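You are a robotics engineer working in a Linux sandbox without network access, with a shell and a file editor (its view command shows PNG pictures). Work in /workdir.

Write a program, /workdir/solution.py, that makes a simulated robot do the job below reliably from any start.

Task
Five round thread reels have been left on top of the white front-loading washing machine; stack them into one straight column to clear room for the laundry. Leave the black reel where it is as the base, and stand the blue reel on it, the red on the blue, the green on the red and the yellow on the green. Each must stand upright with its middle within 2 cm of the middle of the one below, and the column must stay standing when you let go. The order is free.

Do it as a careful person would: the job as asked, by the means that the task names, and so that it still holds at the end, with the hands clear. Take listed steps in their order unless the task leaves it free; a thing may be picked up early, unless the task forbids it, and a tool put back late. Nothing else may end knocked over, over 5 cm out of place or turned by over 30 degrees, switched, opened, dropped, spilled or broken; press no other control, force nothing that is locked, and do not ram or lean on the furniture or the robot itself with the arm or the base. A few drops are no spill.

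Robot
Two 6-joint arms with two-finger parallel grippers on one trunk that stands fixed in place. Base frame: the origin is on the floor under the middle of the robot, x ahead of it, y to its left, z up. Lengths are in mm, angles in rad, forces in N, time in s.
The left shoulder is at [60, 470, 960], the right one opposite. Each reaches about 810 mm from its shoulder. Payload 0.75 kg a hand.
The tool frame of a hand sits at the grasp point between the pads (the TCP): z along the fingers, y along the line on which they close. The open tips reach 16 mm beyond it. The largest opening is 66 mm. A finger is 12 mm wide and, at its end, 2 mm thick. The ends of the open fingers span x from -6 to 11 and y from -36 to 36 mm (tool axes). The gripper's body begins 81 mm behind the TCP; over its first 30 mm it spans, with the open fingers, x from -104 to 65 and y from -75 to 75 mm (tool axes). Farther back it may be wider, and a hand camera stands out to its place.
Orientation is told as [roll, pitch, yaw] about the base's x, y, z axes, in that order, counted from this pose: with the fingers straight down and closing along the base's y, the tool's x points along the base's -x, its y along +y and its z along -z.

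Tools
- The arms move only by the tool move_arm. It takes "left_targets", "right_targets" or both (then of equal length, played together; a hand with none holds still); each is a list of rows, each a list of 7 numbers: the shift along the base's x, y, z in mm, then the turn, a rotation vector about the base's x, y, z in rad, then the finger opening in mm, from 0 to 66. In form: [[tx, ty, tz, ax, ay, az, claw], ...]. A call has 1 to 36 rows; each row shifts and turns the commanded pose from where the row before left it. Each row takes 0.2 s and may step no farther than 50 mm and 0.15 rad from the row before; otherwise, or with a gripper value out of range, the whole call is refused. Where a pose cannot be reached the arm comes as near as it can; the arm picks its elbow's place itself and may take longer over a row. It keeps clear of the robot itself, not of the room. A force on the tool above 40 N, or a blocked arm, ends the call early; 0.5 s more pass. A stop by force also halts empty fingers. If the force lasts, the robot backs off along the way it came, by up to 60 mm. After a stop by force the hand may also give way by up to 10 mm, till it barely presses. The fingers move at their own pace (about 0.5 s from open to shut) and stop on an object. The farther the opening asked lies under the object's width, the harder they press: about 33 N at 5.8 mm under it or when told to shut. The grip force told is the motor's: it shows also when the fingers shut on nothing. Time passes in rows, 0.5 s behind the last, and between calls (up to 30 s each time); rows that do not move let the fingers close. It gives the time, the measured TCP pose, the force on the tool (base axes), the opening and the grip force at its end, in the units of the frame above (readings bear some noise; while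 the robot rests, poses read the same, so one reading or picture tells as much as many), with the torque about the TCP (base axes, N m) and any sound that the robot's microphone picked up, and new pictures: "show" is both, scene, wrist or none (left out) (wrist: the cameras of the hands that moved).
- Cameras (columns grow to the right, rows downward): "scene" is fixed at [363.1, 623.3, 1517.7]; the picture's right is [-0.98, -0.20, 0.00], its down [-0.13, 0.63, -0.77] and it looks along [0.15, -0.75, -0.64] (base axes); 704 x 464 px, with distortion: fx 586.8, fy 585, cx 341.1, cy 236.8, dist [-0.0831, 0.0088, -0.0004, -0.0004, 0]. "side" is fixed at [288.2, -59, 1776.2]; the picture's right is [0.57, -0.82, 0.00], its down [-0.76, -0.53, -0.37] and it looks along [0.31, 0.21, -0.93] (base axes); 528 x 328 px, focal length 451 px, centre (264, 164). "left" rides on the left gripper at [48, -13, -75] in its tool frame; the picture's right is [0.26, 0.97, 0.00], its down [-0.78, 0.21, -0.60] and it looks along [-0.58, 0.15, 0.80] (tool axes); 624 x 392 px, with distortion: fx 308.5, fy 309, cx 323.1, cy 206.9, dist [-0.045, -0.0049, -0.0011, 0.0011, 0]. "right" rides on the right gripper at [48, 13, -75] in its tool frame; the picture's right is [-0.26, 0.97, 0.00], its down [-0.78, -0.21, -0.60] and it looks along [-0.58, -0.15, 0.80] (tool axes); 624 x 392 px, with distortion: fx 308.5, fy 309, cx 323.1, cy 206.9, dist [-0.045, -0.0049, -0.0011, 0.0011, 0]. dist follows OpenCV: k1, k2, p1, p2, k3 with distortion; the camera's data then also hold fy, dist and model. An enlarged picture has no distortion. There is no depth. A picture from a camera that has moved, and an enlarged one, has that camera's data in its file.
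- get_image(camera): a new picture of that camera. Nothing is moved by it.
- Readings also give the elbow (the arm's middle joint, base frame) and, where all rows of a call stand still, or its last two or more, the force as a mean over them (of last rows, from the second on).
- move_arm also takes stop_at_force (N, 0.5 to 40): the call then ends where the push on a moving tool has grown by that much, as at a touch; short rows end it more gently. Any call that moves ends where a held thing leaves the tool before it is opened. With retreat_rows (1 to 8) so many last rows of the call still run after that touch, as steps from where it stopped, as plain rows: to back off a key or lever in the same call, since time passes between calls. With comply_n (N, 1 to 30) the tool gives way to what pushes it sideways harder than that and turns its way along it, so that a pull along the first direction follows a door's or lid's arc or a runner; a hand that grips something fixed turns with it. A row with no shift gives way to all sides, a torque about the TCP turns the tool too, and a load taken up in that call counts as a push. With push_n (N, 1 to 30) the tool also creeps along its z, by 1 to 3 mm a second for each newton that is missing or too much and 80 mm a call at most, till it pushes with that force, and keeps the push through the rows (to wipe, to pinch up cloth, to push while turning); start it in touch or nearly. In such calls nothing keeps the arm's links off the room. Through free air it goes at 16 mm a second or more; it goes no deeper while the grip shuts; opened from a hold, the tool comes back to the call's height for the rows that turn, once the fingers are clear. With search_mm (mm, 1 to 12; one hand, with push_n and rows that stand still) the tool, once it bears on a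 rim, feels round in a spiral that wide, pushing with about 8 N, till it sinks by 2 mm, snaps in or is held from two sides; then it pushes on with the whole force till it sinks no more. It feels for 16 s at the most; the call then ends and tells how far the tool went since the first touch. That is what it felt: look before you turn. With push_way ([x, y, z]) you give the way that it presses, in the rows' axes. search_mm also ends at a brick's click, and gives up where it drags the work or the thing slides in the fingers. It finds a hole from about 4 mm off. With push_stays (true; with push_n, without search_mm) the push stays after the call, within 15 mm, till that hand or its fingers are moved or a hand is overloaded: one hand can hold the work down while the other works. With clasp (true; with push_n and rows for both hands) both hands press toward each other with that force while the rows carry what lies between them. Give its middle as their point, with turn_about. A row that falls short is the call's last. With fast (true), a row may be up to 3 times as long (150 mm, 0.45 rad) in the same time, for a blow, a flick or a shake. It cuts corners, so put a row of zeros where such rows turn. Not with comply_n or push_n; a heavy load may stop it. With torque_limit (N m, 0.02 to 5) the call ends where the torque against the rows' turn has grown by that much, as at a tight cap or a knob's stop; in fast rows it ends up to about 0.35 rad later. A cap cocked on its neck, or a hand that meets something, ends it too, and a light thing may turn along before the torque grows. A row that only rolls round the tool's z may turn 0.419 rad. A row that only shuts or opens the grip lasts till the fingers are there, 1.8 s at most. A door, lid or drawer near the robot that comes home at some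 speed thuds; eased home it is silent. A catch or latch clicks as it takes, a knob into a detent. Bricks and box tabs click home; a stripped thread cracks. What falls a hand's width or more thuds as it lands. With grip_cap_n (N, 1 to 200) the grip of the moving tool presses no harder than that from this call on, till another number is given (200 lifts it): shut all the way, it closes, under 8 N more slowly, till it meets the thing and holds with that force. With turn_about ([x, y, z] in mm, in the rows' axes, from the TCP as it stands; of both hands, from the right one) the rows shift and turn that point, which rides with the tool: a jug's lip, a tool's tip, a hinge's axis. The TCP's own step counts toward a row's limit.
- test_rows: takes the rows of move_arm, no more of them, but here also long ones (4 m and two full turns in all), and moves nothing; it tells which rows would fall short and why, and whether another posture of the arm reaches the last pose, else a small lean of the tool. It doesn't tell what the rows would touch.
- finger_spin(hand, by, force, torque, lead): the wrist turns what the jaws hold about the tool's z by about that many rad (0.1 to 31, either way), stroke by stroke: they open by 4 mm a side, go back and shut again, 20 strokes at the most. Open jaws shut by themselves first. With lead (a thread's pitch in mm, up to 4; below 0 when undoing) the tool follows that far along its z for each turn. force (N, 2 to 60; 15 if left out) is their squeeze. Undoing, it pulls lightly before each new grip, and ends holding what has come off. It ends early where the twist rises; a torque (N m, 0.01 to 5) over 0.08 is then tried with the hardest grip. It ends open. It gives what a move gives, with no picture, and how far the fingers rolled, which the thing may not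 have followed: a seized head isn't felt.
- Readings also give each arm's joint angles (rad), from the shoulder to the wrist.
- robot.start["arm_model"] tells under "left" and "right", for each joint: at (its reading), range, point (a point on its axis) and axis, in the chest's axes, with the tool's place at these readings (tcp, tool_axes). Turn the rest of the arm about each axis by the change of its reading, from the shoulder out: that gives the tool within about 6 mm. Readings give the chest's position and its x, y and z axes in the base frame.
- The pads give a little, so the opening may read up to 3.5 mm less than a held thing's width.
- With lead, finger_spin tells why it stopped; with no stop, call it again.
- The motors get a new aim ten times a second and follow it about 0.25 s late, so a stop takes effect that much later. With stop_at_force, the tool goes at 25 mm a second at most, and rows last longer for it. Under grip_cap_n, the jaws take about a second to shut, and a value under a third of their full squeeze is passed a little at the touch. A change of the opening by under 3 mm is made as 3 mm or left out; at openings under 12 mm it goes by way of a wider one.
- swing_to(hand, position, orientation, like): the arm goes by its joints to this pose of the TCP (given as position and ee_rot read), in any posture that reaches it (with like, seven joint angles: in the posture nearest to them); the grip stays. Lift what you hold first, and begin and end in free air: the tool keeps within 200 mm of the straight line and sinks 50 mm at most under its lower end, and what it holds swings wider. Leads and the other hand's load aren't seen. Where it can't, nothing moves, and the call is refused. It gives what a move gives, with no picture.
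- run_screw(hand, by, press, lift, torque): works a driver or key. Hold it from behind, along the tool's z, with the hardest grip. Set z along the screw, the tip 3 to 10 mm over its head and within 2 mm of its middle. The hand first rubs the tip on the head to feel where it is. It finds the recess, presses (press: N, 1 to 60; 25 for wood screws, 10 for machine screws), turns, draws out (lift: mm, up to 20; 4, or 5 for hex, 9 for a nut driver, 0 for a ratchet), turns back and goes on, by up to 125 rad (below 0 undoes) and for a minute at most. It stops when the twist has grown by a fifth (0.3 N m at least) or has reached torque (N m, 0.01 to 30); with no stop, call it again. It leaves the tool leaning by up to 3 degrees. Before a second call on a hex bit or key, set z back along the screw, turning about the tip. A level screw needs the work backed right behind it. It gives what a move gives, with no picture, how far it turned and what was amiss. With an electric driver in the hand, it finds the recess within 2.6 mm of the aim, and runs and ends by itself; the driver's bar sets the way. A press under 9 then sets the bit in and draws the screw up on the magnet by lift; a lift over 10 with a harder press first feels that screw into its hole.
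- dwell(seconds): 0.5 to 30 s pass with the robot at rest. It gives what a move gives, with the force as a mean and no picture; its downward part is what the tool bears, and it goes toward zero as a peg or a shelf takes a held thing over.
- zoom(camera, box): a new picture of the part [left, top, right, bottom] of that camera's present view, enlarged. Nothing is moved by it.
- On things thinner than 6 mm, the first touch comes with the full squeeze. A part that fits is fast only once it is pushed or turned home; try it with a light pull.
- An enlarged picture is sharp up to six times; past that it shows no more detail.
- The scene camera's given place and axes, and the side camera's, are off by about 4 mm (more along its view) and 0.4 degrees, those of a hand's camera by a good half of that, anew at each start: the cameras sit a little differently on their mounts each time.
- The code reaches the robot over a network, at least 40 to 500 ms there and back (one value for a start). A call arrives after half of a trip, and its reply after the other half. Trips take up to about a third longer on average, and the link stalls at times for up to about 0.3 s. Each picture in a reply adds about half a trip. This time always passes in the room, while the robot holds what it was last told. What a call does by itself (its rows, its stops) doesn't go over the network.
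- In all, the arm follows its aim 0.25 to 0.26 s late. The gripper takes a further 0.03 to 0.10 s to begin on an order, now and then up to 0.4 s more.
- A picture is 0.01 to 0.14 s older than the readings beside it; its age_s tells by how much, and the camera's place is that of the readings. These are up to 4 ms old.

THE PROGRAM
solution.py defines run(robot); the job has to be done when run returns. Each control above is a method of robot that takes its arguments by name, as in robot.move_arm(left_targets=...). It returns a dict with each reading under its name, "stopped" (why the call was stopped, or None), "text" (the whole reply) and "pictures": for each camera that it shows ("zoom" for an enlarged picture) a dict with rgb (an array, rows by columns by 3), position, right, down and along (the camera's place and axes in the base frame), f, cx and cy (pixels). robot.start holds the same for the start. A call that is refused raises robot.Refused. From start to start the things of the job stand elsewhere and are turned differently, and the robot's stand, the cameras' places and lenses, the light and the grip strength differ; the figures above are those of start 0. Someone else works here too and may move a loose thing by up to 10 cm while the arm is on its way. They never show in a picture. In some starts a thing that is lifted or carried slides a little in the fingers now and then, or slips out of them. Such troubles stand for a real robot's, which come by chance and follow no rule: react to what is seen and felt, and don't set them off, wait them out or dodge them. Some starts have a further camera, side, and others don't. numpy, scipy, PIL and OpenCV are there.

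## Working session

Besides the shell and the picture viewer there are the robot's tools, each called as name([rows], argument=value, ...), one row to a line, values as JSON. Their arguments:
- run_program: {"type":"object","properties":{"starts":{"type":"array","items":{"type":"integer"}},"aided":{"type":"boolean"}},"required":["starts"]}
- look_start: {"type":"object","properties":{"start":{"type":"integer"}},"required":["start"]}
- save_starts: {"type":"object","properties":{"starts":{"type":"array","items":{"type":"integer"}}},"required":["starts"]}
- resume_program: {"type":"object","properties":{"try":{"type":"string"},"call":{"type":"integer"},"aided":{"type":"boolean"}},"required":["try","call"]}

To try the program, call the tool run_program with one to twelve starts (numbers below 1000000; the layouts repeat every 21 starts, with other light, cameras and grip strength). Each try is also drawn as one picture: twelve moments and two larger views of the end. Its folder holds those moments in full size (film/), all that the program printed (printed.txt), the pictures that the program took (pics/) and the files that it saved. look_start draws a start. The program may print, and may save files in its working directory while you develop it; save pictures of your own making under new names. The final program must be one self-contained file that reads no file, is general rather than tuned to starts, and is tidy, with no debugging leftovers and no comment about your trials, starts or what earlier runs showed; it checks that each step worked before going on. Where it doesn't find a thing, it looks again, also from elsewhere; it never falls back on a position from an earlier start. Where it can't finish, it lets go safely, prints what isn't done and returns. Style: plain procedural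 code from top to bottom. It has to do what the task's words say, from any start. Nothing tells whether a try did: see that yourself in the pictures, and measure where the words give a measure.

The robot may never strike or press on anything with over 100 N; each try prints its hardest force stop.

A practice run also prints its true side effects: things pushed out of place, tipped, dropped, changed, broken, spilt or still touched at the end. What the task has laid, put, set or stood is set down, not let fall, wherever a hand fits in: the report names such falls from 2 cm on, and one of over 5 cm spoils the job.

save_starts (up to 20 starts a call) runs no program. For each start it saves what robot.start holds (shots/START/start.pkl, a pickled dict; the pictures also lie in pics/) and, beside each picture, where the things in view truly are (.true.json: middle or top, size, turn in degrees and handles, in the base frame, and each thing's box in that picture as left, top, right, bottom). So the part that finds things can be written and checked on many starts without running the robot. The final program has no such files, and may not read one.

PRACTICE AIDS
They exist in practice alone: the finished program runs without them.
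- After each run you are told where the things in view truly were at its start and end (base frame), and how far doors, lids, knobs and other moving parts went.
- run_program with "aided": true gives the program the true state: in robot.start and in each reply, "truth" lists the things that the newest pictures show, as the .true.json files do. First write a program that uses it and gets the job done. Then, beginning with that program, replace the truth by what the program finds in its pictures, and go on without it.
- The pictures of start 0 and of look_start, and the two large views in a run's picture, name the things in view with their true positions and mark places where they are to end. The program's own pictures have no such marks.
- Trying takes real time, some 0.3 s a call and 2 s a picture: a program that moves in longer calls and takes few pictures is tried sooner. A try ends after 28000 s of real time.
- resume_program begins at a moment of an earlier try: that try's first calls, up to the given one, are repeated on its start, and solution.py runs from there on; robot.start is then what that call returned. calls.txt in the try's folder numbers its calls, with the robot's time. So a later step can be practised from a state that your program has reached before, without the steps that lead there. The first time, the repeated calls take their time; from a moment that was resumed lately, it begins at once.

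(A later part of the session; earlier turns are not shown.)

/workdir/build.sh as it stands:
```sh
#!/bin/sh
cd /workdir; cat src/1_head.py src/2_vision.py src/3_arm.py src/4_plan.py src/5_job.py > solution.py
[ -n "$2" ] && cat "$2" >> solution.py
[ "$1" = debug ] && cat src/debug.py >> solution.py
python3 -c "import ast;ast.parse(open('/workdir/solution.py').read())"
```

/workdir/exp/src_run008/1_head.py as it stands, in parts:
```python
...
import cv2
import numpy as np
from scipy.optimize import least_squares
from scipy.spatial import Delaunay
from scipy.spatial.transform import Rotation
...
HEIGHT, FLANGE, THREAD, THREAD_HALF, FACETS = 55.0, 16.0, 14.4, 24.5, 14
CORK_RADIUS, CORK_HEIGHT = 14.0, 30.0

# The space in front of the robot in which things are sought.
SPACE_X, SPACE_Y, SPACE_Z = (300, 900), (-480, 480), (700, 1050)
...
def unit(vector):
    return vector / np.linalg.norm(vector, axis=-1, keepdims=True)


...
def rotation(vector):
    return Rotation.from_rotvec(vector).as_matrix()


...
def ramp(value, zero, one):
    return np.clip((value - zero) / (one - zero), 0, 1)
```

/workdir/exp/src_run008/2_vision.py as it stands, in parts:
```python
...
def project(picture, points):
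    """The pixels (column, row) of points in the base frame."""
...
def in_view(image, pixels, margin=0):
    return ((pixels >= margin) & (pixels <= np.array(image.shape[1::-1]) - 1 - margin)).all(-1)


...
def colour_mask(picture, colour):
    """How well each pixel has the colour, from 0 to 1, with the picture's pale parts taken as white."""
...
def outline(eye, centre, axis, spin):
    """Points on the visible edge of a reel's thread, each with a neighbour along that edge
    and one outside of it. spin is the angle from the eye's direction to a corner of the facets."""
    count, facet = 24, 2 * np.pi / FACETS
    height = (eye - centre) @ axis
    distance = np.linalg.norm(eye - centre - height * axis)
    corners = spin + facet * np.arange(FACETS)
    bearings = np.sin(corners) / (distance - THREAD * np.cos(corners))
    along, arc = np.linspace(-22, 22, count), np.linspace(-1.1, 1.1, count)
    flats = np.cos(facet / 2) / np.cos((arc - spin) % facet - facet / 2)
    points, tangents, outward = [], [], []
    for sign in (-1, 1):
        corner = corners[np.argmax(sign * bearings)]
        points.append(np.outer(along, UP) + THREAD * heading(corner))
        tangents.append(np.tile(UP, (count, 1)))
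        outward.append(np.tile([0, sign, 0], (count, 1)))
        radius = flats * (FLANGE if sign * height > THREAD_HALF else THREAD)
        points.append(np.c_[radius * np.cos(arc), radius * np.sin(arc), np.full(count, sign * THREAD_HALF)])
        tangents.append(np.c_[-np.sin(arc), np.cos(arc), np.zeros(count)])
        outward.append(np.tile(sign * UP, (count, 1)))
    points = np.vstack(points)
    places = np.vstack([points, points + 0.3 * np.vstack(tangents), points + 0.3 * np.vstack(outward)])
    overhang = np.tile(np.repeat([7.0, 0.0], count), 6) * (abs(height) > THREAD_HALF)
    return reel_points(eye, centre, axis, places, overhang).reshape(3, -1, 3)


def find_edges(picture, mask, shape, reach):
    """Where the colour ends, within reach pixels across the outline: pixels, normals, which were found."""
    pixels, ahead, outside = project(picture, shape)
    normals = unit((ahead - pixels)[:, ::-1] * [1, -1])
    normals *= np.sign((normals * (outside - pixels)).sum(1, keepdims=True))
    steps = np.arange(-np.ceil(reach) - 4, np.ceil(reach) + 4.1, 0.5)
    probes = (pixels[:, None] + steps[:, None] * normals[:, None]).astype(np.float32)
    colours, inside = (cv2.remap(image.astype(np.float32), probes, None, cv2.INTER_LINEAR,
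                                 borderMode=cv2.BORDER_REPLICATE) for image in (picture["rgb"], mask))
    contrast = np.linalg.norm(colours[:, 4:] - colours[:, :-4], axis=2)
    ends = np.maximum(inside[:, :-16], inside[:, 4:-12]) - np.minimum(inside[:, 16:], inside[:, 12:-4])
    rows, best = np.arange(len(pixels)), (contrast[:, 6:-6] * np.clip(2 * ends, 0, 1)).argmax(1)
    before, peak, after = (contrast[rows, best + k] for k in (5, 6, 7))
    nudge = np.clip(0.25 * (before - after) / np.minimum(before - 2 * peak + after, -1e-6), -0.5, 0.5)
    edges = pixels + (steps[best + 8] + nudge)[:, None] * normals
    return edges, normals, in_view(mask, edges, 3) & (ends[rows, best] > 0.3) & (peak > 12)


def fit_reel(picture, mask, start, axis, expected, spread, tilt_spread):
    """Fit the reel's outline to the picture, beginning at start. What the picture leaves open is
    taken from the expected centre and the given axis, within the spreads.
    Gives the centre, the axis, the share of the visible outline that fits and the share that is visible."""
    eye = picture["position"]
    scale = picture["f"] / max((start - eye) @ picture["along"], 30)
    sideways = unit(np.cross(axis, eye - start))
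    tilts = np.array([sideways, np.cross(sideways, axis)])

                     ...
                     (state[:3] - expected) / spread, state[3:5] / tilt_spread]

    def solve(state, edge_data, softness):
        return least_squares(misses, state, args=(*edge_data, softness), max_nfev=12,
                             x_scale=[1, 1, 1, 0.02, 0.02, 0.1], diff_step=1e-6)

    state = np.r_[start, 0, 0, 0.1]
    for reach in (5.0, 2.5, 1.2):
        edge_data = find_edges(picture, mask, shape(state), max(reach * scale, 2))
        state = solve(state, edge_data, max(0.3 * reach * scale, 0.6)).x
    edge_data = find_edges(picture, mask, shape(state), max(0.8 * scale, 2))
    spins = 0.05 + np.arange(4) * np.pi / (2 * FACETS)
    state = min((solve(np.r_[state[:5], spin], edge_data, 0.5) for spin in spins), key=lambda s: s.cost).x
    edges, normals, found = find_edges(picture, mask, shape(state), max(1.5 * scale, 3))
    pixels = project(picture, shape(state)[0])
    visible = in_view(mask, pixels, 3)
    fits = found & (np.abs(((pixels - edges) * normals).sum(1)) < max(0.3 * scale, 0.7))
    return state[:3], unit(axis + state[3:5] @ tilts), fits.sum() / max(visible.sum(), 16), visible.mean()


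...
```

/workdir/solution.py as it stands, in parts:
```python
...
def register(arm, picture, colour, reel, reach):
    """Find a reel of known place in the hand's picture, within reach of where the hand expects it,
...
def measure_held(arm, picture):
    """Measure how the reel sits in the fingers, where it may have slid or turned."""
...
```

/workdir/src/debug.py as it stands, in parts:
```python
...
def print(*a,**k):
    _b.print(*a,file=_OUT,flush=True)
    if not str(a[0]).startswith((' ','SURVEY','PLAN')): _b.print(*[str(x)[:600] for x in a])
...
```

View /tmp/m.png

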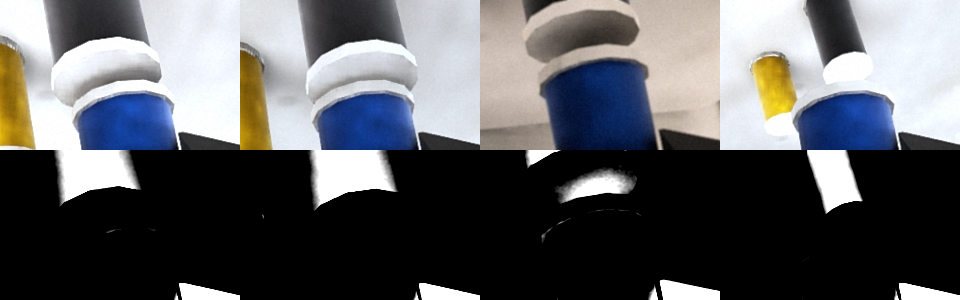

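```bash
cd /workdir && cp solution.py /tmp/old_solution.py && python3 - <<'E'
s=open('src/2_vision.py').read()
a=s.index('def find_edges'); b=s.index('def fit_reel')
s=s[:a]+'''def find_edges(picture, mask, shape, reach, scale):
    """Where the thread ends, within reach pixels across the outline: pixels, normals, which were found.
    There the picture turns paler in a sharp step. Thread in shade is dark, and its sides have a sheen."""
    pixels, ahead, outside = project(picture, shape)
    normals = unit((ahead - pixels)[:, ::-1] * [1, -1])
    normals *= np.sign((normals * (outside - pixels)).sum(1, keepdims=True))
    sheen = int(2 * scale * 2.5)
    steps = np.arange(-np.ceil(reach) - 4 - sheen / 2, np.ceil(reach) + 4.1, 0.5)
    probes = (pixels[:, None] + steps[:, None] * normals[:, None]).astype(np.float32)
    colours, coloured = (cv2.remap(image.astype(np.float32), probes, None, cv2.INTER_LINEAR,
                                   borderMode=cv2.BORDER_REPLICATE) for image in (picture["rgb"], mask))
    grey = colours.min(2)
    pale = grey - 0.6 * np.ptp(colours, axis=2)
    level = np.median(grey[coloured > 0.5]) if (coloured > 0.5).any() else 0
    thread = np.maximum(coloured, ramp(grey, 1.5 * level + 30, 1.2 * level + 12))
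    inside = sliding_window_view(thread[:, :-12], sheen + 5, axis=1)
    on_side = (np.arange(len(pixels)) // OUTLINE_POINTS % 2 == 0)[:, None]
    inside = np.where(on_side, inside.max(2), inside[:, :, -5:].max(2))
    step = (pale[:, 4:] - pale[:, :-4])[:, sheen:]
    slope = (pale[:, 16:] - pale[:, :-16])[:, sheen:]
    rows, best = np.arange(len(pixels)), (step[:, 6:-6] * np.clip(2 * inside, 0, 1)).argmax(1)
    before, peak, after = (step[rows, best + k] for k in (5, 6, 7))
    nudge = np.clip(0.25 * (before - after) / np.minimum(before - 2 * peak + after, -1e-6), -0.5, 0.5)
    edges = pixels + (steps[best + 8 + sheen] + nudge)[:, None] * normals
    sharp = (peak > 12) & (peak > 0.33 * slope[rows, best])
    return edges, normals, in_view(mask, edges, 3) & (inside[rows, best] > 0.3) & sharp


'''+s[b:]
s=s.replace("max(reach * scale, 2))","max(reach * scale, 2), scale)").replace("max(0.8 * scale, 2))","max(0.8 * scale, 2), scale)").replace("max(1.5 * scale, 3))","max(1.5 * scale, 3), scale)")
s=s.replace("count, facet = 24, 2","count, facet = OUTLINE_POINTS, 2")
open('src/2_vision.py','w').write(s)
h=open('src/1_head.py').read()
h=h.replace("import numpy as np\n","import numpy as np\nfrom numpy.lib.stride_tricks import sliding_window_view\n").replace("CORK_RADIUS, CORK_HEIGHT = 14.0, 30.0\n","CORK_RADIUS, CORK_HEIGHT = 14.0, 30.0\nOUTLINE_POINTS = 24                             # on each side and each end of a reel's thread\n")
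open('src/1_head.py','w').write(h)
E
./build.sh; nproc; cat > /tmp/ev.py <<'E'
import sys,pickle,importlib.util,numpy as np,cv2
from multiprocessing import Pool
from scipy.spatial.transform import Rotation as Ro
np.set_printoptions(suppress=True,precision=1,linewidth=220)
path=sys.argv[1]; out=sys.argv[2]
sp=importlib.util.spec_from_file_location('S',path); S=importlib.util.module_from_spec(sp); sp.loader.exec_module(S)
D=pickle.load(open(sys.argv[3] if len(sys.argv)>3 else '/tmp/ds.pkl','rb'))
cv2.setNumThreads(1)
LAST=[None]; of=S.fit_reel
def ff(*a): LAST[0]=of(*a); return LAST[0]
S.fit_reel=ff
def one(i):
    g=D[i]; r={}
    if 'held' in g:
        p=next((D[k]['held'][1] for k in (i-1,) if 'held' in D[k] and D[k]['held'][0]==g['held'][0]),g['held'][1])
        ax=S.unit(np.array([-np.cos(np.radians(p[3])),np.radians(p[4]),-np.sin(np.radians(p[3]))]))
        arm={'read':g['read'],'shift':np.zeros(3),'tilt':np.eye(3),'held':{'colour':g['held'][0],'centre':p[:3].copy(),'axis':ax},'name':g['name']}
        try: S.measure_held(arm,g['pic'])
        except S.Setback: pass
        h=arm['held']; r['held']=np.r_[h['centre'],np.degrees(np.arcsin(-h['axis'][2])),np.degrees(h['axis'][1]),LAST[0][2]]; r['hfit']=LAST[0]
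    if 'reg' in g:
        c,reach,centre,sh,t=g['reg']; arm={'read':g['read'],'shift':sh.copy(),'tilt':S.rotation(np.radians(t)),'name':g['name']}
        pic=dict(g['pic']); pic['position']=g['read'][0]+sh+arm['tilt']@(pic['position']-g['read'][0])
        for k in ('right','down','along'): pic[k]=arm['tilt']@pic[k]
        ok=S.register(arm,pic,c,(centre,S.UP),reach)
        r['reg']=np.r_[arm['shift'],np.degrees(Ro.from_matrix(arm['tilt']).as_rotvec())[:2],LAST[0][2],LAST[0][3],bool(ok)]; r['rfit']=(pic['position'],pic['right'],pic['down'],pic['along'],LAST[0])
    return r
with Pool() as P: R=P.map(one,range(len(D)))
pickle.dump(R,open(out,'wb'))
H=np.array([r['held'] for r in R if 'held' in r]); G=np.array([r['reg'] for r in R if 'reg' in r])
d=np.array([R[i]['held']-R[i-1]['held'] for i in range(1,len(R)) if 'held' in R[i] and 'held' in R[i-1]])
print('held q pct',np.percentile(H[:,5],[0,5,25,50])*100,'diff p50',np.percentile(abs(d),50,0)[:5],'p80',np.percentile(abs(d),80,0)[:5],'p90',np.percentile(abs(d),90,0)[:5])
print('reg q pct',np.percentile(G[:,5],[1,5,10,25,50])*100,'fails',(G[:,7]==0).sum())
E
time python3 /tmp/ev.py /tmp/old_solution.py /tmp/r_old.pkl; time python3 /tmp/ev.py solution.py /tmp/r_new.pkl
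```

```text
2
held q pct [36.5 47.9 56.2 63. ] diff p50 [0.  0.1 0.1 0.5 0.2] p80 [0.2 0.2 0.3 1.6 0.4] p90 [0.7 0.3 0.5 2.6 0.9]
reg q pct [ 0.  34.1 42.7 63.  82.1] fails 18
held q pct [44.8 50.8 61.5 70.8] diff p50 [0.1 0.  0.1 0.3 0.1] p80 [0.4 0.2 0.4 1.2 0.4] p90 [0.8 0.3 0.6 2.3 1.2]
reg q pct [ 0.  38.8 50.2 76.1 85.4] fails 14
real	0m50.915s
user	1m37.661s
sys	0m2.020s

real	0m52.436s
user	1m39.158s
sys	0m2.211s
```

```bash
cd /workdir && cat > /tmp/show.py <<'E'
import sys,pickle,numpy as np,cv2
sys.path.insert(0,'/workdir'); import solution as S
np.set_printoptions(suppress=True,precision=1,linewidth=220)
import os
D=pickle.load(open(os.environ.get('DS','/tmp/ds.pkl'),'rb')); R=pickle.load(open(sys.argv[1],'rb')); T=[]
def draw(im,pic,fit,colour):
    sh=S.outline(pic['position'],fit[0],fit[1],0.1); scale=pic['f']/max((fit[0]-pic['position'])@pic['along'],30)
    e,n,f=S.find_edges(pic,S.colour_mask(pic,colour),sh,max(1.5*scale,3),scale)
    for p in S.project(pic,sh[0]): cv2.circle(im,tuple((p*2+.5).round().astype(int).tolist()),1,(255,0,255),-1)
    for p in e[f]: cv2.circle(im,tuple((p*2+.5).round().astype(int).tolist()),1,(0,255,255),-1)
for i in map(int,sys.argv[2:]):
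    g,r=D[i],R[i]; im=cv2.resize(g['pic']['rgb'][:,:,::-1],None,fx=2,fy=2)
    if 'hfit' in r: draw(im,g['pic'],r['hfit'],g['held'][0])
    if 'rfit' in r:
        pic=dict(g['pic']); pic.update(zip(('position','right','down','along'),r['rfit'][:4])); draw(im,pic,r['rfit'][4],g['reg'][0])
    x=440 if g['name']=='left' else 390
    im=im[:640,x:x+400].copy(); cv2.putText(im,str(i),(3,630),0,0.8,(0,255,255),2); T.append(im)
T+=[T[0]*0]*(-len(T)%4)
cv2.imwrite('/tmp/m.png',np.vstack([np.hstack(T[i:i+4]) for i in range(0,len(T),4)]))
E
python3 - <<'E'
import pickle,numpy as np
np.set_printoptions(suppress=True,precision=1,linewidth=220)
D=pickle.load(open('/tmp/ds.pkl','rb')); A=pickle.load(open('/tmp/r_old.pkl','rb')); B=pickle.load(open('/tmp/r_new.pkl','rb'))
for i in range(1,len(D)):
    if 'held' in B[i] and 'held' in B[i-1] and (abs(B[i]['held']-B[i-1]['held'])[:5]>[1.5,1,1.5,3,2]).any(): print('H',i,D[i]['start'],D[i]['held'][0],B[i-1]['held'],B[i]['held'],'old',A[i]['held'])
for i in range(len(D)):
    if 'reg' in B[i] and (B[i]['reg'][5]<0.5 or abs(B[i]['reg']-A[i]['reg'])[:3].max()>2): print('R',i,D[i]['start'],D[i]['reg'][:2],B[i]['reg']*[1,1,1,1,1,100,100,1],A[i]['reg']*[1,1,1,1,1,100,100,1])
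E
```

```text
H 19 0 red [ 0.5  1.5 -2.  31.2  0.2  0.7] [ 4.8  1.6 -0.9 38.9  0.2  0.6] old [ 4.8  1.6 -0.8 38.1  0.6  0.7]
H 31 0 green [ 1.3  2.  -2.6 33.2  1.5  0.6] [ 1.1  1.7 -3.3 39.2 -0.4  0.5] old [ 1.2  1.6 -3.3 37.6  0.1  0.4]
H 32 0 green [ 1.1  1.7 -3.3 39.2 -0.4  0.5] [ 1.3  1.8 -2.6 34.1  1.1  0.6] old [ 1.5  1.8 -2.8 32.7  1.7  0.5]
H 96 1 green [ 2.2 -0.1 -0.3 32.  -0.6  0.7] [ 2.2 -0.5 -1.1 36.9 -2.3  0.6] old [ 2.4 -0.5 -1.1 34.7 -1.4  0.5]
H 98 1 green [ 2.3 -0.4 -1.1 36.6 -2.1  0.6] [ 2.2 -0.2 -0.4 33.2 -0.9  0.5] old [ 2.4 -0.5 -1.2 37.  -2.   0.5]
H 103 1 green [ 2.2 -0.5 -0.6 35.3 -2.   0.5] [ 2.3 -0.  -0.4 32.8  0.2  0.5] old [ 2.6  0.3 -0.5 31.8  0.8  0.6]
H 106 1 green [ 2.2 -0.5 -0.6 35.  -1.5  0.5] [ 2.5 -0.1 -1.4 38.1 -0.9  0.6] old [ 2.6  0.1 -0.8 34.1  0.5  0.6]
H 107 1 green [ 2.5 -0.1 -1.4 38.1 -0.9  0.6] [ 4.6 -0.1 -0.5 34.1  1.1  0.6] old [ 4.6  0.2 -0.3 34.   0.   0.5]
H 110 1 green [ 3.9 -0.  -0.1 36.  -0.1  0.5] [ 4.4 -0.3 -1.3 40.2 -1.3  0.5] old [ 4.4 -0.4 -1.6 40.9 -0.9  0.5]
H 129 1 yellow [-1.5 -0.2 -1.1 33.1 -1.2  0.6] [-1.6 -0.3 -1.8 36.4 -0.8  0.6] old [-1.5 -0.3 -1.8 35.4 -1.9  0.6]
H 133 1 yellow [-1.6 -0.6 -1.9 37.1 -3.8  0.6] [-0.5 -0.4 -2.8 32.7 -0.4  0.6] old [-0.3 -0.5 -3.  33.2 -0.7  0.7]
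H 141 1 yellow [ 6.5 -0.5  1.9 28.6 -1.3  0.5] [ 6.1 -0.8  1.8 31.7 -3.4  0.5] old [ 7.3 -0.3  1.3 22.2  0.4  0.6]
H 147 1 yellow [ 6.2 -0.7  1.8 31.  -1.4  0.5] [ 6.4 -0.4  2.  27.8 -0.5  0.5] old [ 7.4 -0.3  1.4 21.3  0.5  0.7]
H 318 20 red [ 0.6 -2.  -1.2 30.1 -0.   0.6] [ 0.1 -1.7 -1.2 34.5  0.1  0.7] old [ 0.2 -1.6 -1.3 34.5  0.2  0.6]
H 319 20 red [ 0.1 -1.7 -1.2 34.5  0.1  0.7] [ 2.1 -2.   0.5 34.5  0.3  0.7] old [ 2.5 -1.9  0.1 34.4  0.2  0.6]
H 336 20 green [ 0.8 -1.8  0.  34.3  0.3  0.7] [ 7.7 -1.5  6.  33.  -0.   0.7] old [ 8.3 -1.4  5.3 32.8 -0.5  0.4]
H 366 20 green [11.1 -1.7  3.8 22.3  0.1  0.7] [11.6 -1.3  3.5 18.5 -1.1  0.7] old [11.7 -1.5  3.5 18.9 -0.8  0.5]
H 368 20 green [11.8 -1.6  3.2 18.5  0.1  0.7] [11.1 -1.8  3.6 23.7  0.   0.8] old [11.7 -1.8  5.2 17.8 -0.6  0.5]
H 370 20 green [11.7 -1.5  5.1 20.8  0.2  0.6] [11.1 -1.8  5.2 26.2  0.1  0.7] old [11.7 -1.6  5.8 20.6 -1.1  0.4]
H 371 20 green [11.1 -1.8  5.2 26.2  0.1  0.7] [11.6 -1.8  5.3 21.7  0.2  0.7] old [11.6 -1.7  5.3 21.8  0.2  0.7]
H 373 20 green [11.6 -1.8  5.3 22.2  0.2  0.7] [11.2 -1.8  5.1 26.9  0.3  0.8] old [11.3 -1.7  5.2 25.4  0.4  0.5]
H 375 20 green [11.2 -1.8  5.3 25.4  0.2  0.8] [14.4 -1.5  7.1 24.7  0.1  0.7] old [14.5 -1.4  6.9 25.1  0.4  0.5]
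R 11 0 ('black', 5) [-7.6  1.5  6.2  2.9 -3.  84.1 45.8  1. ] [-9.6  2.5  7.8  2.7 -2.8 75.  45.8  1. ]
R 40 0 ('yellow', 14) [ -4.    9.8   9.    3.7  -1.1  80.2 100.    1. ] [ -1.1  11.7   8.6   3.2  -0.6  76.  100.    1. ]
R 107 1 ('red', 40) [-0.7 11.1 12.5 -6.  -1.7  0.   0.   0. ] [-0.7 11.1 12.5 -6.  -1.7  0.   0.   0. ]
R 110 1 ('red', 10) [ 1.7 12.6 11.1 -4.   1.2 87.2 49.   1. ] [-0.7 14.1 12.7 -4.3  1.3 78.7 49.   1. ]
R 114 1 ('yellow', 45) [  6.5   6.9   1.4   0.2   1.2  85.4 100.    1. ] [ 10.   10.3   1.2  -0.7   2.   88.5 100.    1. ]
R 115 1 ('yellow', 14) [  7.5   7.7   1.3   0.    1.6  90.6 100.    1. ] [ 10.6  10.8   1.1  -0.8   2.3  91.7 100.    1. ]
R 129 1 ('green', 40) [-6.  27.  10.9 -6.1 -1.3 82.5 65.6  1. ] [10.3 12.9  8.9 -2.9  1.1 62.9 64.6  1. ]
R 130 1 ('green', 14) [-8.9 24.5  7.5 -6.6 -3.4 78.2 81.2  1. ] [-1.2 22.8  7.  -6.9 -1.8 65.4 81.2  1. ]
R 131 1 ('green', 10) [-2.8 16.3 11.6 -5.4 -1.4 95.9 51.   1. ] [ 0.9 14.2  9.4 -4.8 -1.5 77.1 50.   1. ]
R 132 1 ('green', 7) [-1.1 13.8 10.9 -5.1 -1.5 90.9 45.8  1. ] [ 1.  12.7  9.6 -4.8 -1.6 84.1 45.8  1. ]
R 141 1 ('green', 40) [-9.4 26.4 14.3 -5.5 -1.2 97.7 44.8  1. ] [-1.1 18.7 12.1 -3.5 -0.6 74.4 44.8  1. ]
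R 142 1 ('green', 14) [ 1.7 15.9 24.5 -2.8  0.8 56.9 60.4  1. ] [ 8.1 16.2 21.1 -3.9  1.8 37.9 60.4  1. ]
R 143 1 ('green', 10) [-3.  12.  14.3 -5.1 -0.2 87.5 41.7  1. ] [ 0.1 10.7 13.6 -4.7 -0.1 85.  41.7  1. ]
R 148 14 ('blue', 45) [ -6.1   9.1  -1.2   3.2  -1.4  87.5 100.    1. ] [ -2.7   7.2  -1.9   3.5  -0.8  86.5 100.    1. ]
R 164 14 ('black', 10) [ 4.9  5.9  4.   5.1  3.3 87.  56.2  1. ] [ 1.9  4.9  6.4  4.5  3.1 49.1 57.3  1. ]
R 165 14 ('black', 7) [ 5.   7.9  4.4  5.   3.4 79.5 40.6  1. ] [ 2.8  4.8  5.9  4.8  3.3 25.6 44.8  0. ]
R 168 14 ('black', 10) [ 3.9  4.2  4.2  5.1  3.2 84.9 55.2  1. ] [ 0.7  3.   6.8  4.6  3.  44.  52.1  1. ]
R 169 14 ('black', 7) [ 4.3  5.6  4.5  4.9  3.2 82.9 42.7  1. ] [-0.4  3.5  8.3  3.7  2.7 41.5 42.7  1. ]
R 175 14 ('black', 10) [ 3.4  2.7  4.2  5.2  3.2 83.3 56.2  1. ] [ 0.4  1.9  6.6  4.4  2.9 38.2 57.3  1. ]
R 178 14 ('black', 10) [ 4.1  2.8  3.9  5.1  3.1 88.5 54.2  1. ] [ 0.7  1.3  6.5  4.7  3.  59.6 54.2  1. ]
R 179 14 ('black', 7) [ 3.3  4.   4.8  5.2  3.2 87.5 50.   1. ] [ 0.7  0.9  6.7  4.9  3.1 34.6 54.2  0. ]
R 182 14 ('black', 10) [ 3.7  3.4  4.3  5.1  3.4 86.8 55.2  1. ] [ 6.4 -1.8  4.3  5.1  3.4 32.1 55.2  0. ]
R 185 14 ('black', 10) [ 4.   3.2  4.2  5.   3.4 85.7 58.3  1. ] [ 0.3  1.4  7.4  4.8  3.3 45.3 55.2  1. ]
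R 186 14 ('black', 7) [ 3.5  4.7  4.7  5.   3.3 81.1 38.5  1. ] [-0.8  2.7  8.5  4.3  3.  40.  41.7  1. ]
R 187 14 ('black', 6) [ 0.5  4.2  7.1  4.2  2.9 56.1 42.7  1. ] [-2.3  2.8  9.5  3.8  2.8 38.6 45.8  1. ]
R 188 14 ('black', 5) [-1.3  2.8  8.5  4.1  2.8 52.2 47.9  1. ] [-3.7  1.8 10.3  4.1  2.9 42.6 49.   1. ]
R 189 14 ('black', 5) [-1.5 -0.4  9.9  4.8  3.4 44.2 44.8  1. ] [-1.2 -1.3 10.4  4.6  3.3 41.9 44.8  1. ]
R 190 14 ('black', 5) [-0.5 -0.2  9.1  4.9  3.2 47.7 45.8  1. ] [-2.6 -2.6 11.6  4.2  2.9 43.2 45.8  1. ]
R 191 14 ('black', 5) [-1.3 -0.5  9.6  4.9  3.2 46.5 44.8  1. ] [-3.7 -3.2 12.3  4.4  3.  51.2 44.8  1. ]
R 192 14 ('black', 5) [-3.4 -1.2 11.1  4.9  3.2 35.  41.7  1. ] [-4.6 -3.2 12.6  4.4  3.  48.8 44.8  1. ]
R 193 14 ('black', 5) [-4.1 -2.7 10.6  4.8  3.  37.5 41.7  1. ] [-5.  -4.2 11.6  4.6  2.9 52.5 41.7  1. ]
R 194 14 ('black', 5) [-2.9 -3.1 11.5  3.8  2.7 52.4 43.8  1. ] [-6.  -4.  14.1  4.   2.9 39.1 47.9  1. ]
R 195 14 ('black', 5) [-6.4 -2.2 11.1  5.   3.  45.5 45.8  1. ] [-6.8 -4.4 12.3  4.7  2.8 56.5 47.9  1. ]
R 196 14 ('black', 5) [-7.3 -3.  11.6  5.   3.1 44.2 44.8  1. ] [-7.1 -4.5 12.7  4.6  2.9 33.3 46.9  0. ]
R 197 14 ('black', 5) [-8.  -3.3 11.4  5.   3.  42.9 43.8  1. ] [-8.2 -5.4 12.5  4.8  2.9 37.8 46.9  1. ]
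R 200 14 ('black', 10) [ 5.7  2.9  3.8  4.9  3.5 85.7 58.3  1. ] [ 2.7  1.4  6.1  4.7  3.4 60.7 58.3  1. ]
R 201 14 ('black', 7) [ 5.1  4.9  4.2  5.   3.5 85.1 49.   1. ] [-0.1  2.4  8.2  4.2  3.2 40.9 45.8  1. ]
R 202 14 ('black', 6) [ 1.2  4.1  6.5  5.3  3.7 61.  42.7  1. ] [-2.8  1.7  9.6  4.9  3.5 56.1 42.7  1. ]
R 203 14 ('black', 5) [-2.1  2.9  8.5  5.3  3.6 60.9 47.9  1. ] [-4.2  0.9 10.2  4.7  3.3 43.8 50.   1. ]
R 204 14 ('black', 5) [-1.8  4.   8.3  5.3  3.6 58.1 44.8  1. ] [-4.4  1.6 10.6  4.6  3.3 43.5 47.9  1. ]
R 205 14 ('black', 5) [-2.9  3.9  9.   5.2  3.6 60.  46.9  1. ] [-4.9  1.7 10.9  4.5  3.3 51.1 46.9  1. ]
R 206 14 ('black', 5) [-3.4  3.6  9.4  5.1  3.5 42.5 41.7  1. ] [-4.4  1.5 10.8  4.6  3.2 51.2 44.8  1. ]
R 219 14 ('black', 10) [ 7.2  4.8  4.2  4.8  3.8 85.1 49.   1. ] [ 4.4  3.7  6.3  4.3  3.6 79.2 50.   1. ]
R 220 14 ('black', 7) [ 6.4  6.7  4.1  4.8  3.7 84.1 45.8  1. ] [ 3.7  5.5  5.9  4.2  3.4 55.3 49.   1. ]
R 221 14 ('black', 6) [ 6.   7.2  4.3  4.9  3.7 83.3 43.8  1. ] [ 2.1  5.4  7.   4.9  3.7 53.5 44.8  1. ]
R 222 14 ('black', 5) [ 5.7  7.   4.4  5.   3.7 85.4 50.   1. ] [ 2.6  5.5  6.3  4.7  3.6 44.2 54.2  1. ]
R 223 14 ('black', 5) [ 3.8  6.5  5.8  5.2  3.9 68.3 42.7  1. ] [ 1.3  5.2  7.6  4.9  3.7 56.1 42.7  1. ]
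R 224 14 ('black', 5) [ 6.   7.1  4.   5.1  3.7 84.1 45.8  1. ] [ 1.8  5.   6.7  5.   3.6 47.9 50.   1. ]
R 225 14 ('black', 5) [ 5.8  6.2  4.1  5.4  3.8 86.4 45.8  1. ] [ 1.7  4.2  6.7  5.3  3.9 63.  47.9  1. ]
R 226 14 ('black', 5) [ 3.4  5.4  5.5  5.4  3.8 68.9 46.9  1. ] [ 1.3  4.3  6.8  5.1  3.6 68.9 46.9  1. ]
R 227 14 ('black', 5) [ 4.8  5.5  4.2  5.3  3.7 84.1 45.8  1. ] [ 0.9  3.5  6.6  5.2  3.7 59.6 49.   1. ]
R 229 14 ('black', 5) [ 4.2  5.2  4.3  5.3  3.6 83.7 44.8  1. ] [ 0.4  3.3  6.5  5.3  3.6 61.4 45.8  1. ]
R 287 20 ('blue', 45) [ -0.1  -7.7   7.2   4.8   1.6  95.8 100.    1. ] [  3.1  -5.3   6.3   4.4   2.   94.8 100.    1. ]
R 288 20 ('blue', 14) [ -1.   -6.7   6.9   4.9   1.3  95.8 100.    1. ] [  1.5  -5.3   5.8   4.8   1.6  95.8 100.    1. ]
R 294 20 ('black', 40) [ 7.6 -0.3 10.5  3.6  4.1 60.9 66.7  1. ] [ 5.4 -1.9 13.1  3.8  3.7 56.2 66.7  1. ]
R 298 20 ('black', 6) [ 1.4  2.9  6.5  4.8  3.  37.5 13.5  1. ] [ 1.4  2.8  6.5  4.8  3.  37.5 11.5  1. ]
R 316 20 ('blue', 40) [  3.   -4.1  12.5   3.8   3.4  74.  100.    1. ] [  6.6  -1.9  12.    3.5   4.2  71.9 100.    1. ]
R 336 20 ('red', 40) [ 7.9 -0.9 24.7  2.9  5.  54.1 63.5  1. ] [ 9.7  1.3 26.   2.4  5.  44.8 60.4  1. ]
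R 337 20 ('red', 14) [ 5.3 -2.1 22.7  3.6  3.5 23.2 58.3  0. ] [ 5.3 -2.1 22.7  3.6  3.5 28.8 54.2  0. ]
R 342 20 ('green', 12) [  2.4  -5.2   6.3   4.8   2.   14.6 100.    0. ] [  2.4  -5.2   6.3   4.8   2.   13.5 100.    0. ]
R 347 20 ('green', 6) [-3.9  5.6  5.   3.7  3.9 42.4 95.8  1. ] [-3.8  5.6  5.1  3.7  3.9 44.6 95.8  1. ]
R 348 20 ('green', 6) [-4.6  5.2  5.5  3.4  3.8 46.5 74.   1. ] [-4.4  5.3  5.3  3.2  3.8 52.1 74.   1. ]
R 349 20 ('green', 6) [-4.3  5.6  5.5  3.5  3.8 44.3 72.9  1. ] [-4.   5.6  5.4  3.3  3.9 51.4 72.9  1. ]
R 350 20 ('green', 45) [ -1.4  -0.1   7.2   4.8   1.9  39.6 100.    1. ] [ -1.4  -0.2   7.    5.    1.6  41.7 100.    1. ]
R 351 20 ('green', 14) [-1.1 -0.   7.5  4.8  2.2  0.   0.   0. ] [-1.1 -0.   7.5  4.8  2.2  0.   0.   0. ]
R 352 20 ('green', 45) [ 0.   0.   0.   0.   0.   9.1 34.4  0. ] [ 0.   0.   0.   0.   0.  11.5 27.1  0. ]
R 353 20 ('green', 45) [0. 0. 0. 0. 0. 0. 0. 0.] [0. 0. 0. 0. 0. 0. 0. 0.]
R 354 20 ('green', 45) [0. 0. 0. 0. 0. 0. 0. 0.] [0. 0. 0. 0. 0. 0. 0. 0.]
R 363 20 ('red', 40) [ 3.   7.8 13.2 -0.5  1.7 46.3 42.7  1. ] [ 4.7  9.8 10.9 -0.7  1.3 53.7 42.7  1. ]
R 364 20 ('red', 14) [ 5.2  6.3 11.1  0.9  2.  23.9 74.   0. ] [ 5.2  6.3 11.1  0.9  2.  25.  70.8  0. ]
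R 365 20 ('red', 40) [ 4.7  3.2 20.7  1.8  2.4 48.8 44.8  1. ] [ 2.6  4.6 20.5  1.2  1.4 43.5 47.9  1. ]
R 366 20 ('red', 14) [ 3.4  4.8 19.2  1.4  1.2 18.1 75.   0. ] [ 3.4  4.8 19.2  1.4  1.2 11.6 71.9  0. ]
R 368 20 ('red', 14) [ 2.4  3.  15.9  1.6  1.3 19.1 70.8  0. ] [ 2.4  3.  15.9  1.6  1.3 16.2 70.8  0. ]
R 370 20 ('red', 14) [ 2.8  5.1 17.6 -0.6  1.2 20.6 70.8  0. ] [ 2.8  5.1 17.6 -0.6  1.2 22.1 70.8  0. ]
R 371 20 ('red', 10) [ 6.7 11.4 35.9 -0.9  0.4 17.2 30.2  0. ] [ 6.7 11.4 35.9 -0.9  0.4 16.7 31.2  0. ]
R 372 20 ('red', 7) [ 0.6 13.  24.7 -0.9  0.4  0.   0.   0. ] [ 0.6 13.  24.7 -0.9  0.4  0.   0.   0. ]
R 373 20 ('red', 40) [ 4.6  1.5 27.5  2.2  2.7 53.5 44.8  1. ] [ 4.1  4.  26.8  1.3  2.  57.1 43.8  1. ]
R 374 20 ('red', 14) [ 2.7  5.8 25.5  1.   1.1 13.  71.9  0. ] [ 2.7  5.8 25.5  1.   1.1  2.9 72.9  0. ]
```

```bash
cd /workdir && python3 /tmp/show.py /tmp/r_new.pkl 31 32 141 147 366 368 187 142
```

```text
(no output)
```

View /tmp/m.png

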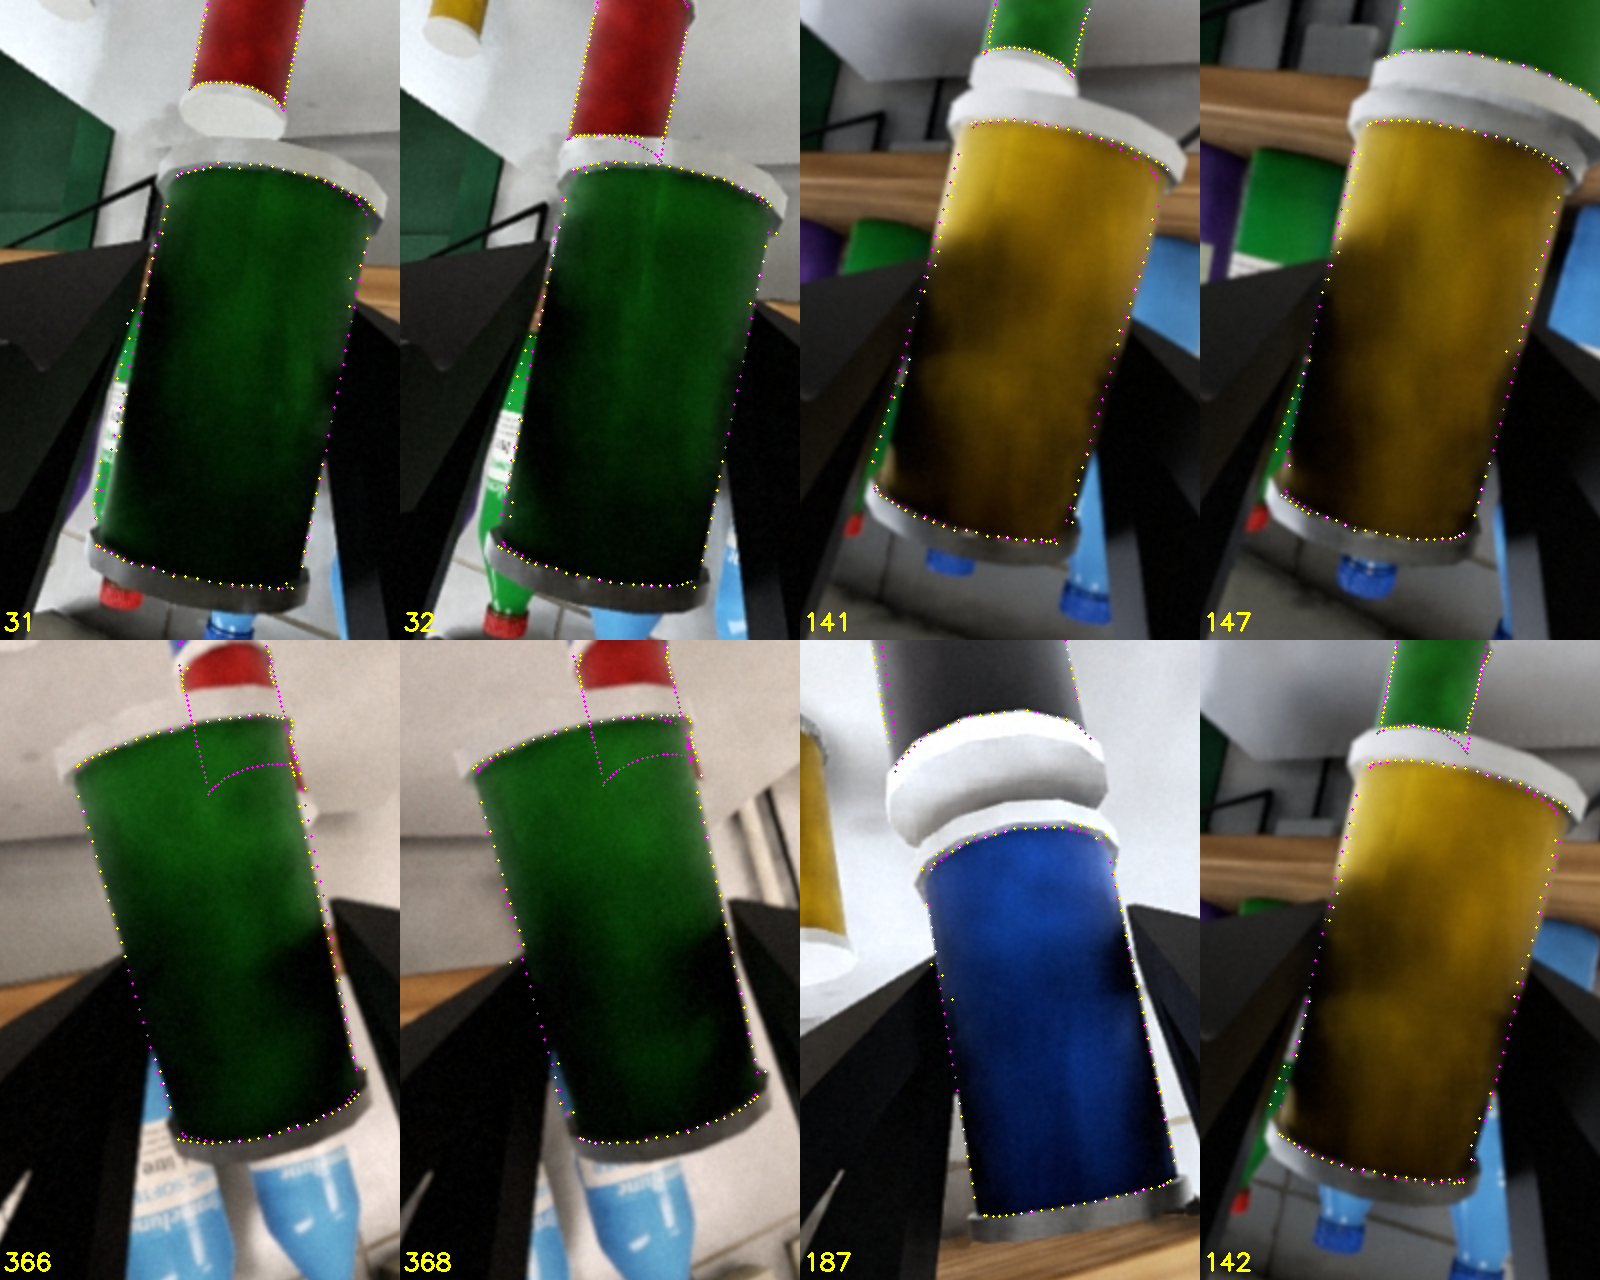

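```bash
cd /workdir && cp solution.py /tmp/sol_pale.py && python3 - <<'E'
s=open('src/2_vision.py').read()
a=s.index('def find_edges'); b=s.index('def fit_reel')
s=s[:a]+'''def find_edges(picture, mask, shape, reach, scale):
    """Where the thread ends, within reach pixels across the outline: pixels, normals, which were found.
    That is the first sharp step outward. Thread in shade is merely dark, and its sides have a pale sheen."""
    pixels, ahead, outside = project(picture, shape)
    normals = unit((ahead - pixels)[:, ::-1] * [1, -1])
    normals *= np.sign((normals * (outside - pixels)).sum(1, keepdims=True))
    sheen = int(5 * scale)
    steps = np.arange(-np.ceil(reach) - 4 - sheen / 2, np.ceil(reach) + 4.1, 0.5)
    probes = (pixels[:, None] + steps[:, None] * normals[:, None]).astype(np.float32)
    colours, coloured = (cv2.remap(image.astype(np.float32), probes, None, cv2.INTER_LINEAR,
                                   borderMode=cv2.BORDER_REPLICATE) for image in (picture["rgb"], mask))
    grey = colours.min(2)
    level = np.median(grey[coloured > 0.5]) if (coloured > 0.5).any() else 0
    thread = sliding_window_view(((coloured > 0.3) | (grey < 1.4 * level + 24))[:, :-12], sheen + 5, axis=1)
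    on_side = (np.arange(len(pixels)) // OUTLINE_POINTS % 2 == 0)[:, None]
    by_thread = np.where(on_side, thread.any(2), thread[:, :, -5:].any(2))
    step, slope = (np.linalg.norm(colours[:, span:] - colours[:, :-span], axis=2)[:, sheen:] for span in (4, 16))
    before, peak, after = step[:, 5:-7], step[:, 6:-6], step[:, 7:-5]
    sharp = by_thread & (peak == sliding_window_view(step[:, 3:-3], 7, axis=1).max(2)) & (peak > 0.33 * slope)
    sharp &= peak > np.maximum(18, 0.3 * (peak * sharp).max(1, keepdims=True))
    nudge = np.clip(0.25 * (before - after) / np.minimum(before - 2 * peak + after, -1e-6), -0.5, 0.5)
    first = sharp.argmax(1)
    edges = pixels + (steps[first + 8 + sheen] + nudge[np.arange(len(pixels)), first])[:, None] * normals
    return edges, normals, in_view(mask, edges, 3) & sharp.any(1)


'''+s[b:]
open('src/2_vision.py','w').write(s)
E
./build.sh; python3 /tmp/ev.py solution.py /tmp/r_new2.pkl; cat > /tmp/cmp.py <<'E'
import pickle,sys,numpy as np
np.set_printoptions(suppress=True,precision=1,linewidth=220)
D=pickle.load(open('/tmp/ds.pkl','rb')); A=pickle.load(open(sys.argv[1],'rb')); B=pickle.load(open(sys.argv[2],'rb'))
for i in range(1,len(D)):
    if 'held' in B[i] and 'held' in B[i-1] and (abs(B[i]['held']-B[i-1]['held'])[:5]>[1.5,1,1.5,3,2]).any(): print('H',i,D[i]['start'],D[i]['held'][0],B[i-1]['held'],B[i]['held'],'old',A[i]['held'])
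for i in range(335):
    if 'reg' in B[i] and (B[i]['reg'][5]<A[i]['reg'][5]-.1 or abs(B[i]['reg']-A[i]['reg'])[:3].max()>2): print('R',i,D[i]['start'],D[i]['reg'][:2],B[i]['reg']*[1,1,1,1,1,100,100,1],A[i]['reg']*[1,1,1,1,1,100,100,1])
E
python3 /tmp/cmp.py /tmp/r_new.pkl /tmp/r_new2.pkl;  python3 /tmp/show.py /tmp/r_new2.pkl 31 98 141 147
```

```text
held q pct [52.1 60.4 71.9 78.1] diff p50 [0.  0.  0.1 0.2 0.1] p80 [0.2 0.1 0.2 1.  0.2] p90 [0.5 0.2 0.5 1.6 0.4]
reg q pct [ 0.  40.4 50.  72.9 83.8] fails 14
H 19 0 red [ 0.4  1.4 -1.8 31.7  0.4  0.7] [ 3.9  1.8 -0.2 39.8  0.2  0.9] old [ 4.8  1.6 -0.9 38.9  0.2  0.6]
H 87 1 red [ 4.3 -0.1  1.9 30.4  0.2  0.6] [ 4.5 -0.1  1.1 34.2  0.2  0.6] old [ 4.4  0.   1.3 33.3 -0.7  0.4]
H 107 1 green [ 2.5  0.1 -0.9 35.2  0.   0.7] [ 4.5  0.2 -0.5 35.  -0.2  0.6] old [ 4.6 -0.1 -0.5 34.1  1.1  0.6]
H 129 1 yellow [-1.2 -0.1 -1.2 30.8 -0.3  0.7] [-1.6 -0.2 -1.6 35.7 -2.1  0.6] old [-1.6 -0.3 -1.8 36.4 -0.8  0.6]
H 132 1 yellow [-1.4 -0.3 -2.  36.  -2.   0.7] [-1.2  0.  -1.8 33.7  0.2  0.5] old [-1.6 -0.6 -1.9 37.1 -3.8  0.6]
H 141 1 yellow [ 6.7 -0.1  1.7 27.6 -1.7  0.6] [ 7.2 -0.4  1.5 24.1 -0.1  0.6] old [ 6.1 -0.8  1.8 31.7 -3.4  0.5]
H 318 20 red [ 0.5 -2.  -1.2 31.4  0.   0.7] [ 0.2 -1.7 -1.2 34.5  0.1  0.7] old [ 0.1 -1.7 -1.2 34.5  0.1  0.7]
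H 319 20 red [ 0.2 -1.7 -1.2 34.5  0.1  0.7] [ 2.3 -2.   0.4 34.   0.2  0.6] old [ 2.1 -2.   0.5 34.5  0.3  0.7]
H 336 20 green [ 0.9 -1.8  0.1 32.9  0.2  0.7] [ 7.6 -1.9  6.  33.1  0.1  0.8] old [ 7.7 -1.5  6.  33.  -0.   0.7]
H 367 20 green [11.5 -1.4  3.5 20.1 -0.9  0.7] [11.2 -1.8  3.6 23.3  0.   0.8] old [11.8 -1.6  3.2 18.5  0.1  0.7]
H 368 20 green [11.2 -1.8  3.6 23.3  0.   0.8] [11.5 -1.8  5.4 18.9 -0.2  0.6] old [11.1 -1.8  3.6 23.7  0.   0.8]
H 370 20 green [11.7 -1.8  5.3 21.1  0.1  0.7] [11.2 -1.8  5.1 26.   0.1  0.7] old [11.1 -1.8  5.2 26.2  0.1  0.7]
H 373 20 green [11.5 -1.7  5.2 23.   0.1  0.8] [11.2 -1.8  5.1 26.2  0.2  0.8] old [11.2 -1.8  5.1 26.9  0.3  0.8]
H 375 20 green [11.3 -1.8  5.1 25.2  0.   0.7] [14.5 -1.5  7.1 23.9 -0.   0.8] old [14.4 -1.5  7.1 24.7  0.1  0.7]
R 40 0 ('yellow', 14) [ -1.3  11.5   8.7   3.2  -0.6  74.  100.    1. ] [ -4.    9.8   9.    3.7  -1.1  80.2 100.    1. ]
R 54 0 ('green', 40) [-12.2   6.6   5.1   1.4  -5.4  81.7  85.4   1. ] [-14.8   8.2   4.5   1.1  -6.3  80.2  84.4   1. ]
R 96 1 ('red', 40) [-6.8 24.5  5.9 -6.6 -3.5 66.2 77.1  1. ] [-4.6 22.9  6.7 -6.1 -2.8 66.7 78.1  1. ]
R 104 1 ('red', 5) [-1.8 11.8 11.7 -6.3 -1.7 77.8 37.5  1. ] [-1.  11.5 11.3 -6.1 -1.7 88.6 36.5  1. ]
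R 110 1 ('red', 10) [-0.5 14.  12.5 -4.4  1.3 76.6 49.   1. ] [ 1.7 12.6 11.1 -4.   1.2 87.2 49.   1. ]
R 113 1 ('red', 5) [ 1.8 10.3  9.9 -4.4  1.6 71.1 39.6  1. ] [ 2.1 10.2  9.8 -4.4  1.6 81.6 39.6  1. ]
R 114 1 ('yellow', 45) [  9.5   9.6   1.2  -0.5   2.   87.5 100.    1. ] [  6.5   6.9   1.4   0.2   1.2  85.4 100.    1. ]
R 115 1 ('yellow', 14) [ 10.3  10.3   1.2  -0.6   2.2  89.6 100.    1. ] [  7.5   7.7   1.3   0.    1.6  90.6 100.    1. ]
R 130 1 ('green', 14) [-9.3 25.   7.9 -6.8 -3.2 64.6 82.3  1. ] [-8.9 24.5  7.5 -6.6 -3.4 78.2 81.2  1. ]
R 138 1 ('yellow', 8) [ -0.7  10.7   6.2  -4.    0.5  72.9 100.    1. ] [ -0.8  10.9   6.2  -4.2   0.6  87.5 100.    1. ]
R 141 1 ('green', 40) [-12.6  28.5  15.2  -5.8  -1.5  86.4  45.8   1. ] [-9.4 26.4 14.3 -5.5 -1.2 97.7 44.8  1. ]
R 142 1 ('green', 14) [ 4.7 13.  21.9 -2.6  0.6 48.3 62.5  1. ] [ 1.7 15.9 24.5 -2.8  0.8 56.9 60.4  1. ]
R 143 1 ('green', 10) [-0.  10.8 13.5 -4.8 -0.3 73.2 42.7  1. ] [-3.  12.  14.3 -5.1 -0.2 87.5 41.7  1. ]
R 148 14 ('blue', 45) [ -2.8   7.2  -1.9   3.5  -0.8  84.4 100.    1. ] [ -6.1   9.1  -1.2   3.2  -1.4  87.5 100.    1. ]
R 224 14 ('black', 5) [ 3.5  6.   5.6  5.4  3.9 68.9 46.9  1. ] [ 6.   7.1  4.   5.1  3.7 84.1 45.8  1. ]
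R 238 14 ('blue', 10) [ 0.3  8.3  4.6  5.5  2.7 78.9 59.4  1. ] [ 0.4  8.4  4.5  5.5  2.7 89.5 59.4  1. ]
R 240 14 ('blue', 6) [-1.5  9.5  7.1  4.8  2.5 69.4 51.   1. ] [ 0.4 10.4  5.1  5.2  2.6 85.7 51.   1. ]
R 241 14 ('blue', 5) [-0.8  9.5  6.   4.8  2.5 66.  52.1  1. ] [ 0.5 10.   4.7  5.2  2.6 86.  52.1  1. ]
R 242 14 ('blue', 5) [-0.9  9.8  4.6  4.9  2.3 69.8 55.2  1. ] [-0.3  9.9  4.1  5.3  2.3 86.8 55.2  1. ]
R 272 14 ('green', 40) [-5.2 -0.5  1.6  7.2  0.6 80.8 81.2  1. ] [-3.   0.9  2.8  6.7  1.4 87.2 81.2  1. ]
R 287 20 ('blue', 45) [  3.1  -5.3   6.3   4.4   2.   94.8 100.    1. ] [ -0.1  -7.7   7.2   4.8   1.6  95.8 100.    1. ]
R 288 20 ('blue', 14) [  1.6  -5.2   5.8   4.8   1.6  95.8 100.    1. ] [ -1.   -6.7   6.9   4.9   1.3  95.8 100.    1. ]
R 316 20 ('blue', 40) [  5.9  -2.2  10.6   3.8   3.6  71.9 100.    1. ] [  3.   -4.1  12.5   3.8   3.4  74.  100.    1. ]
```

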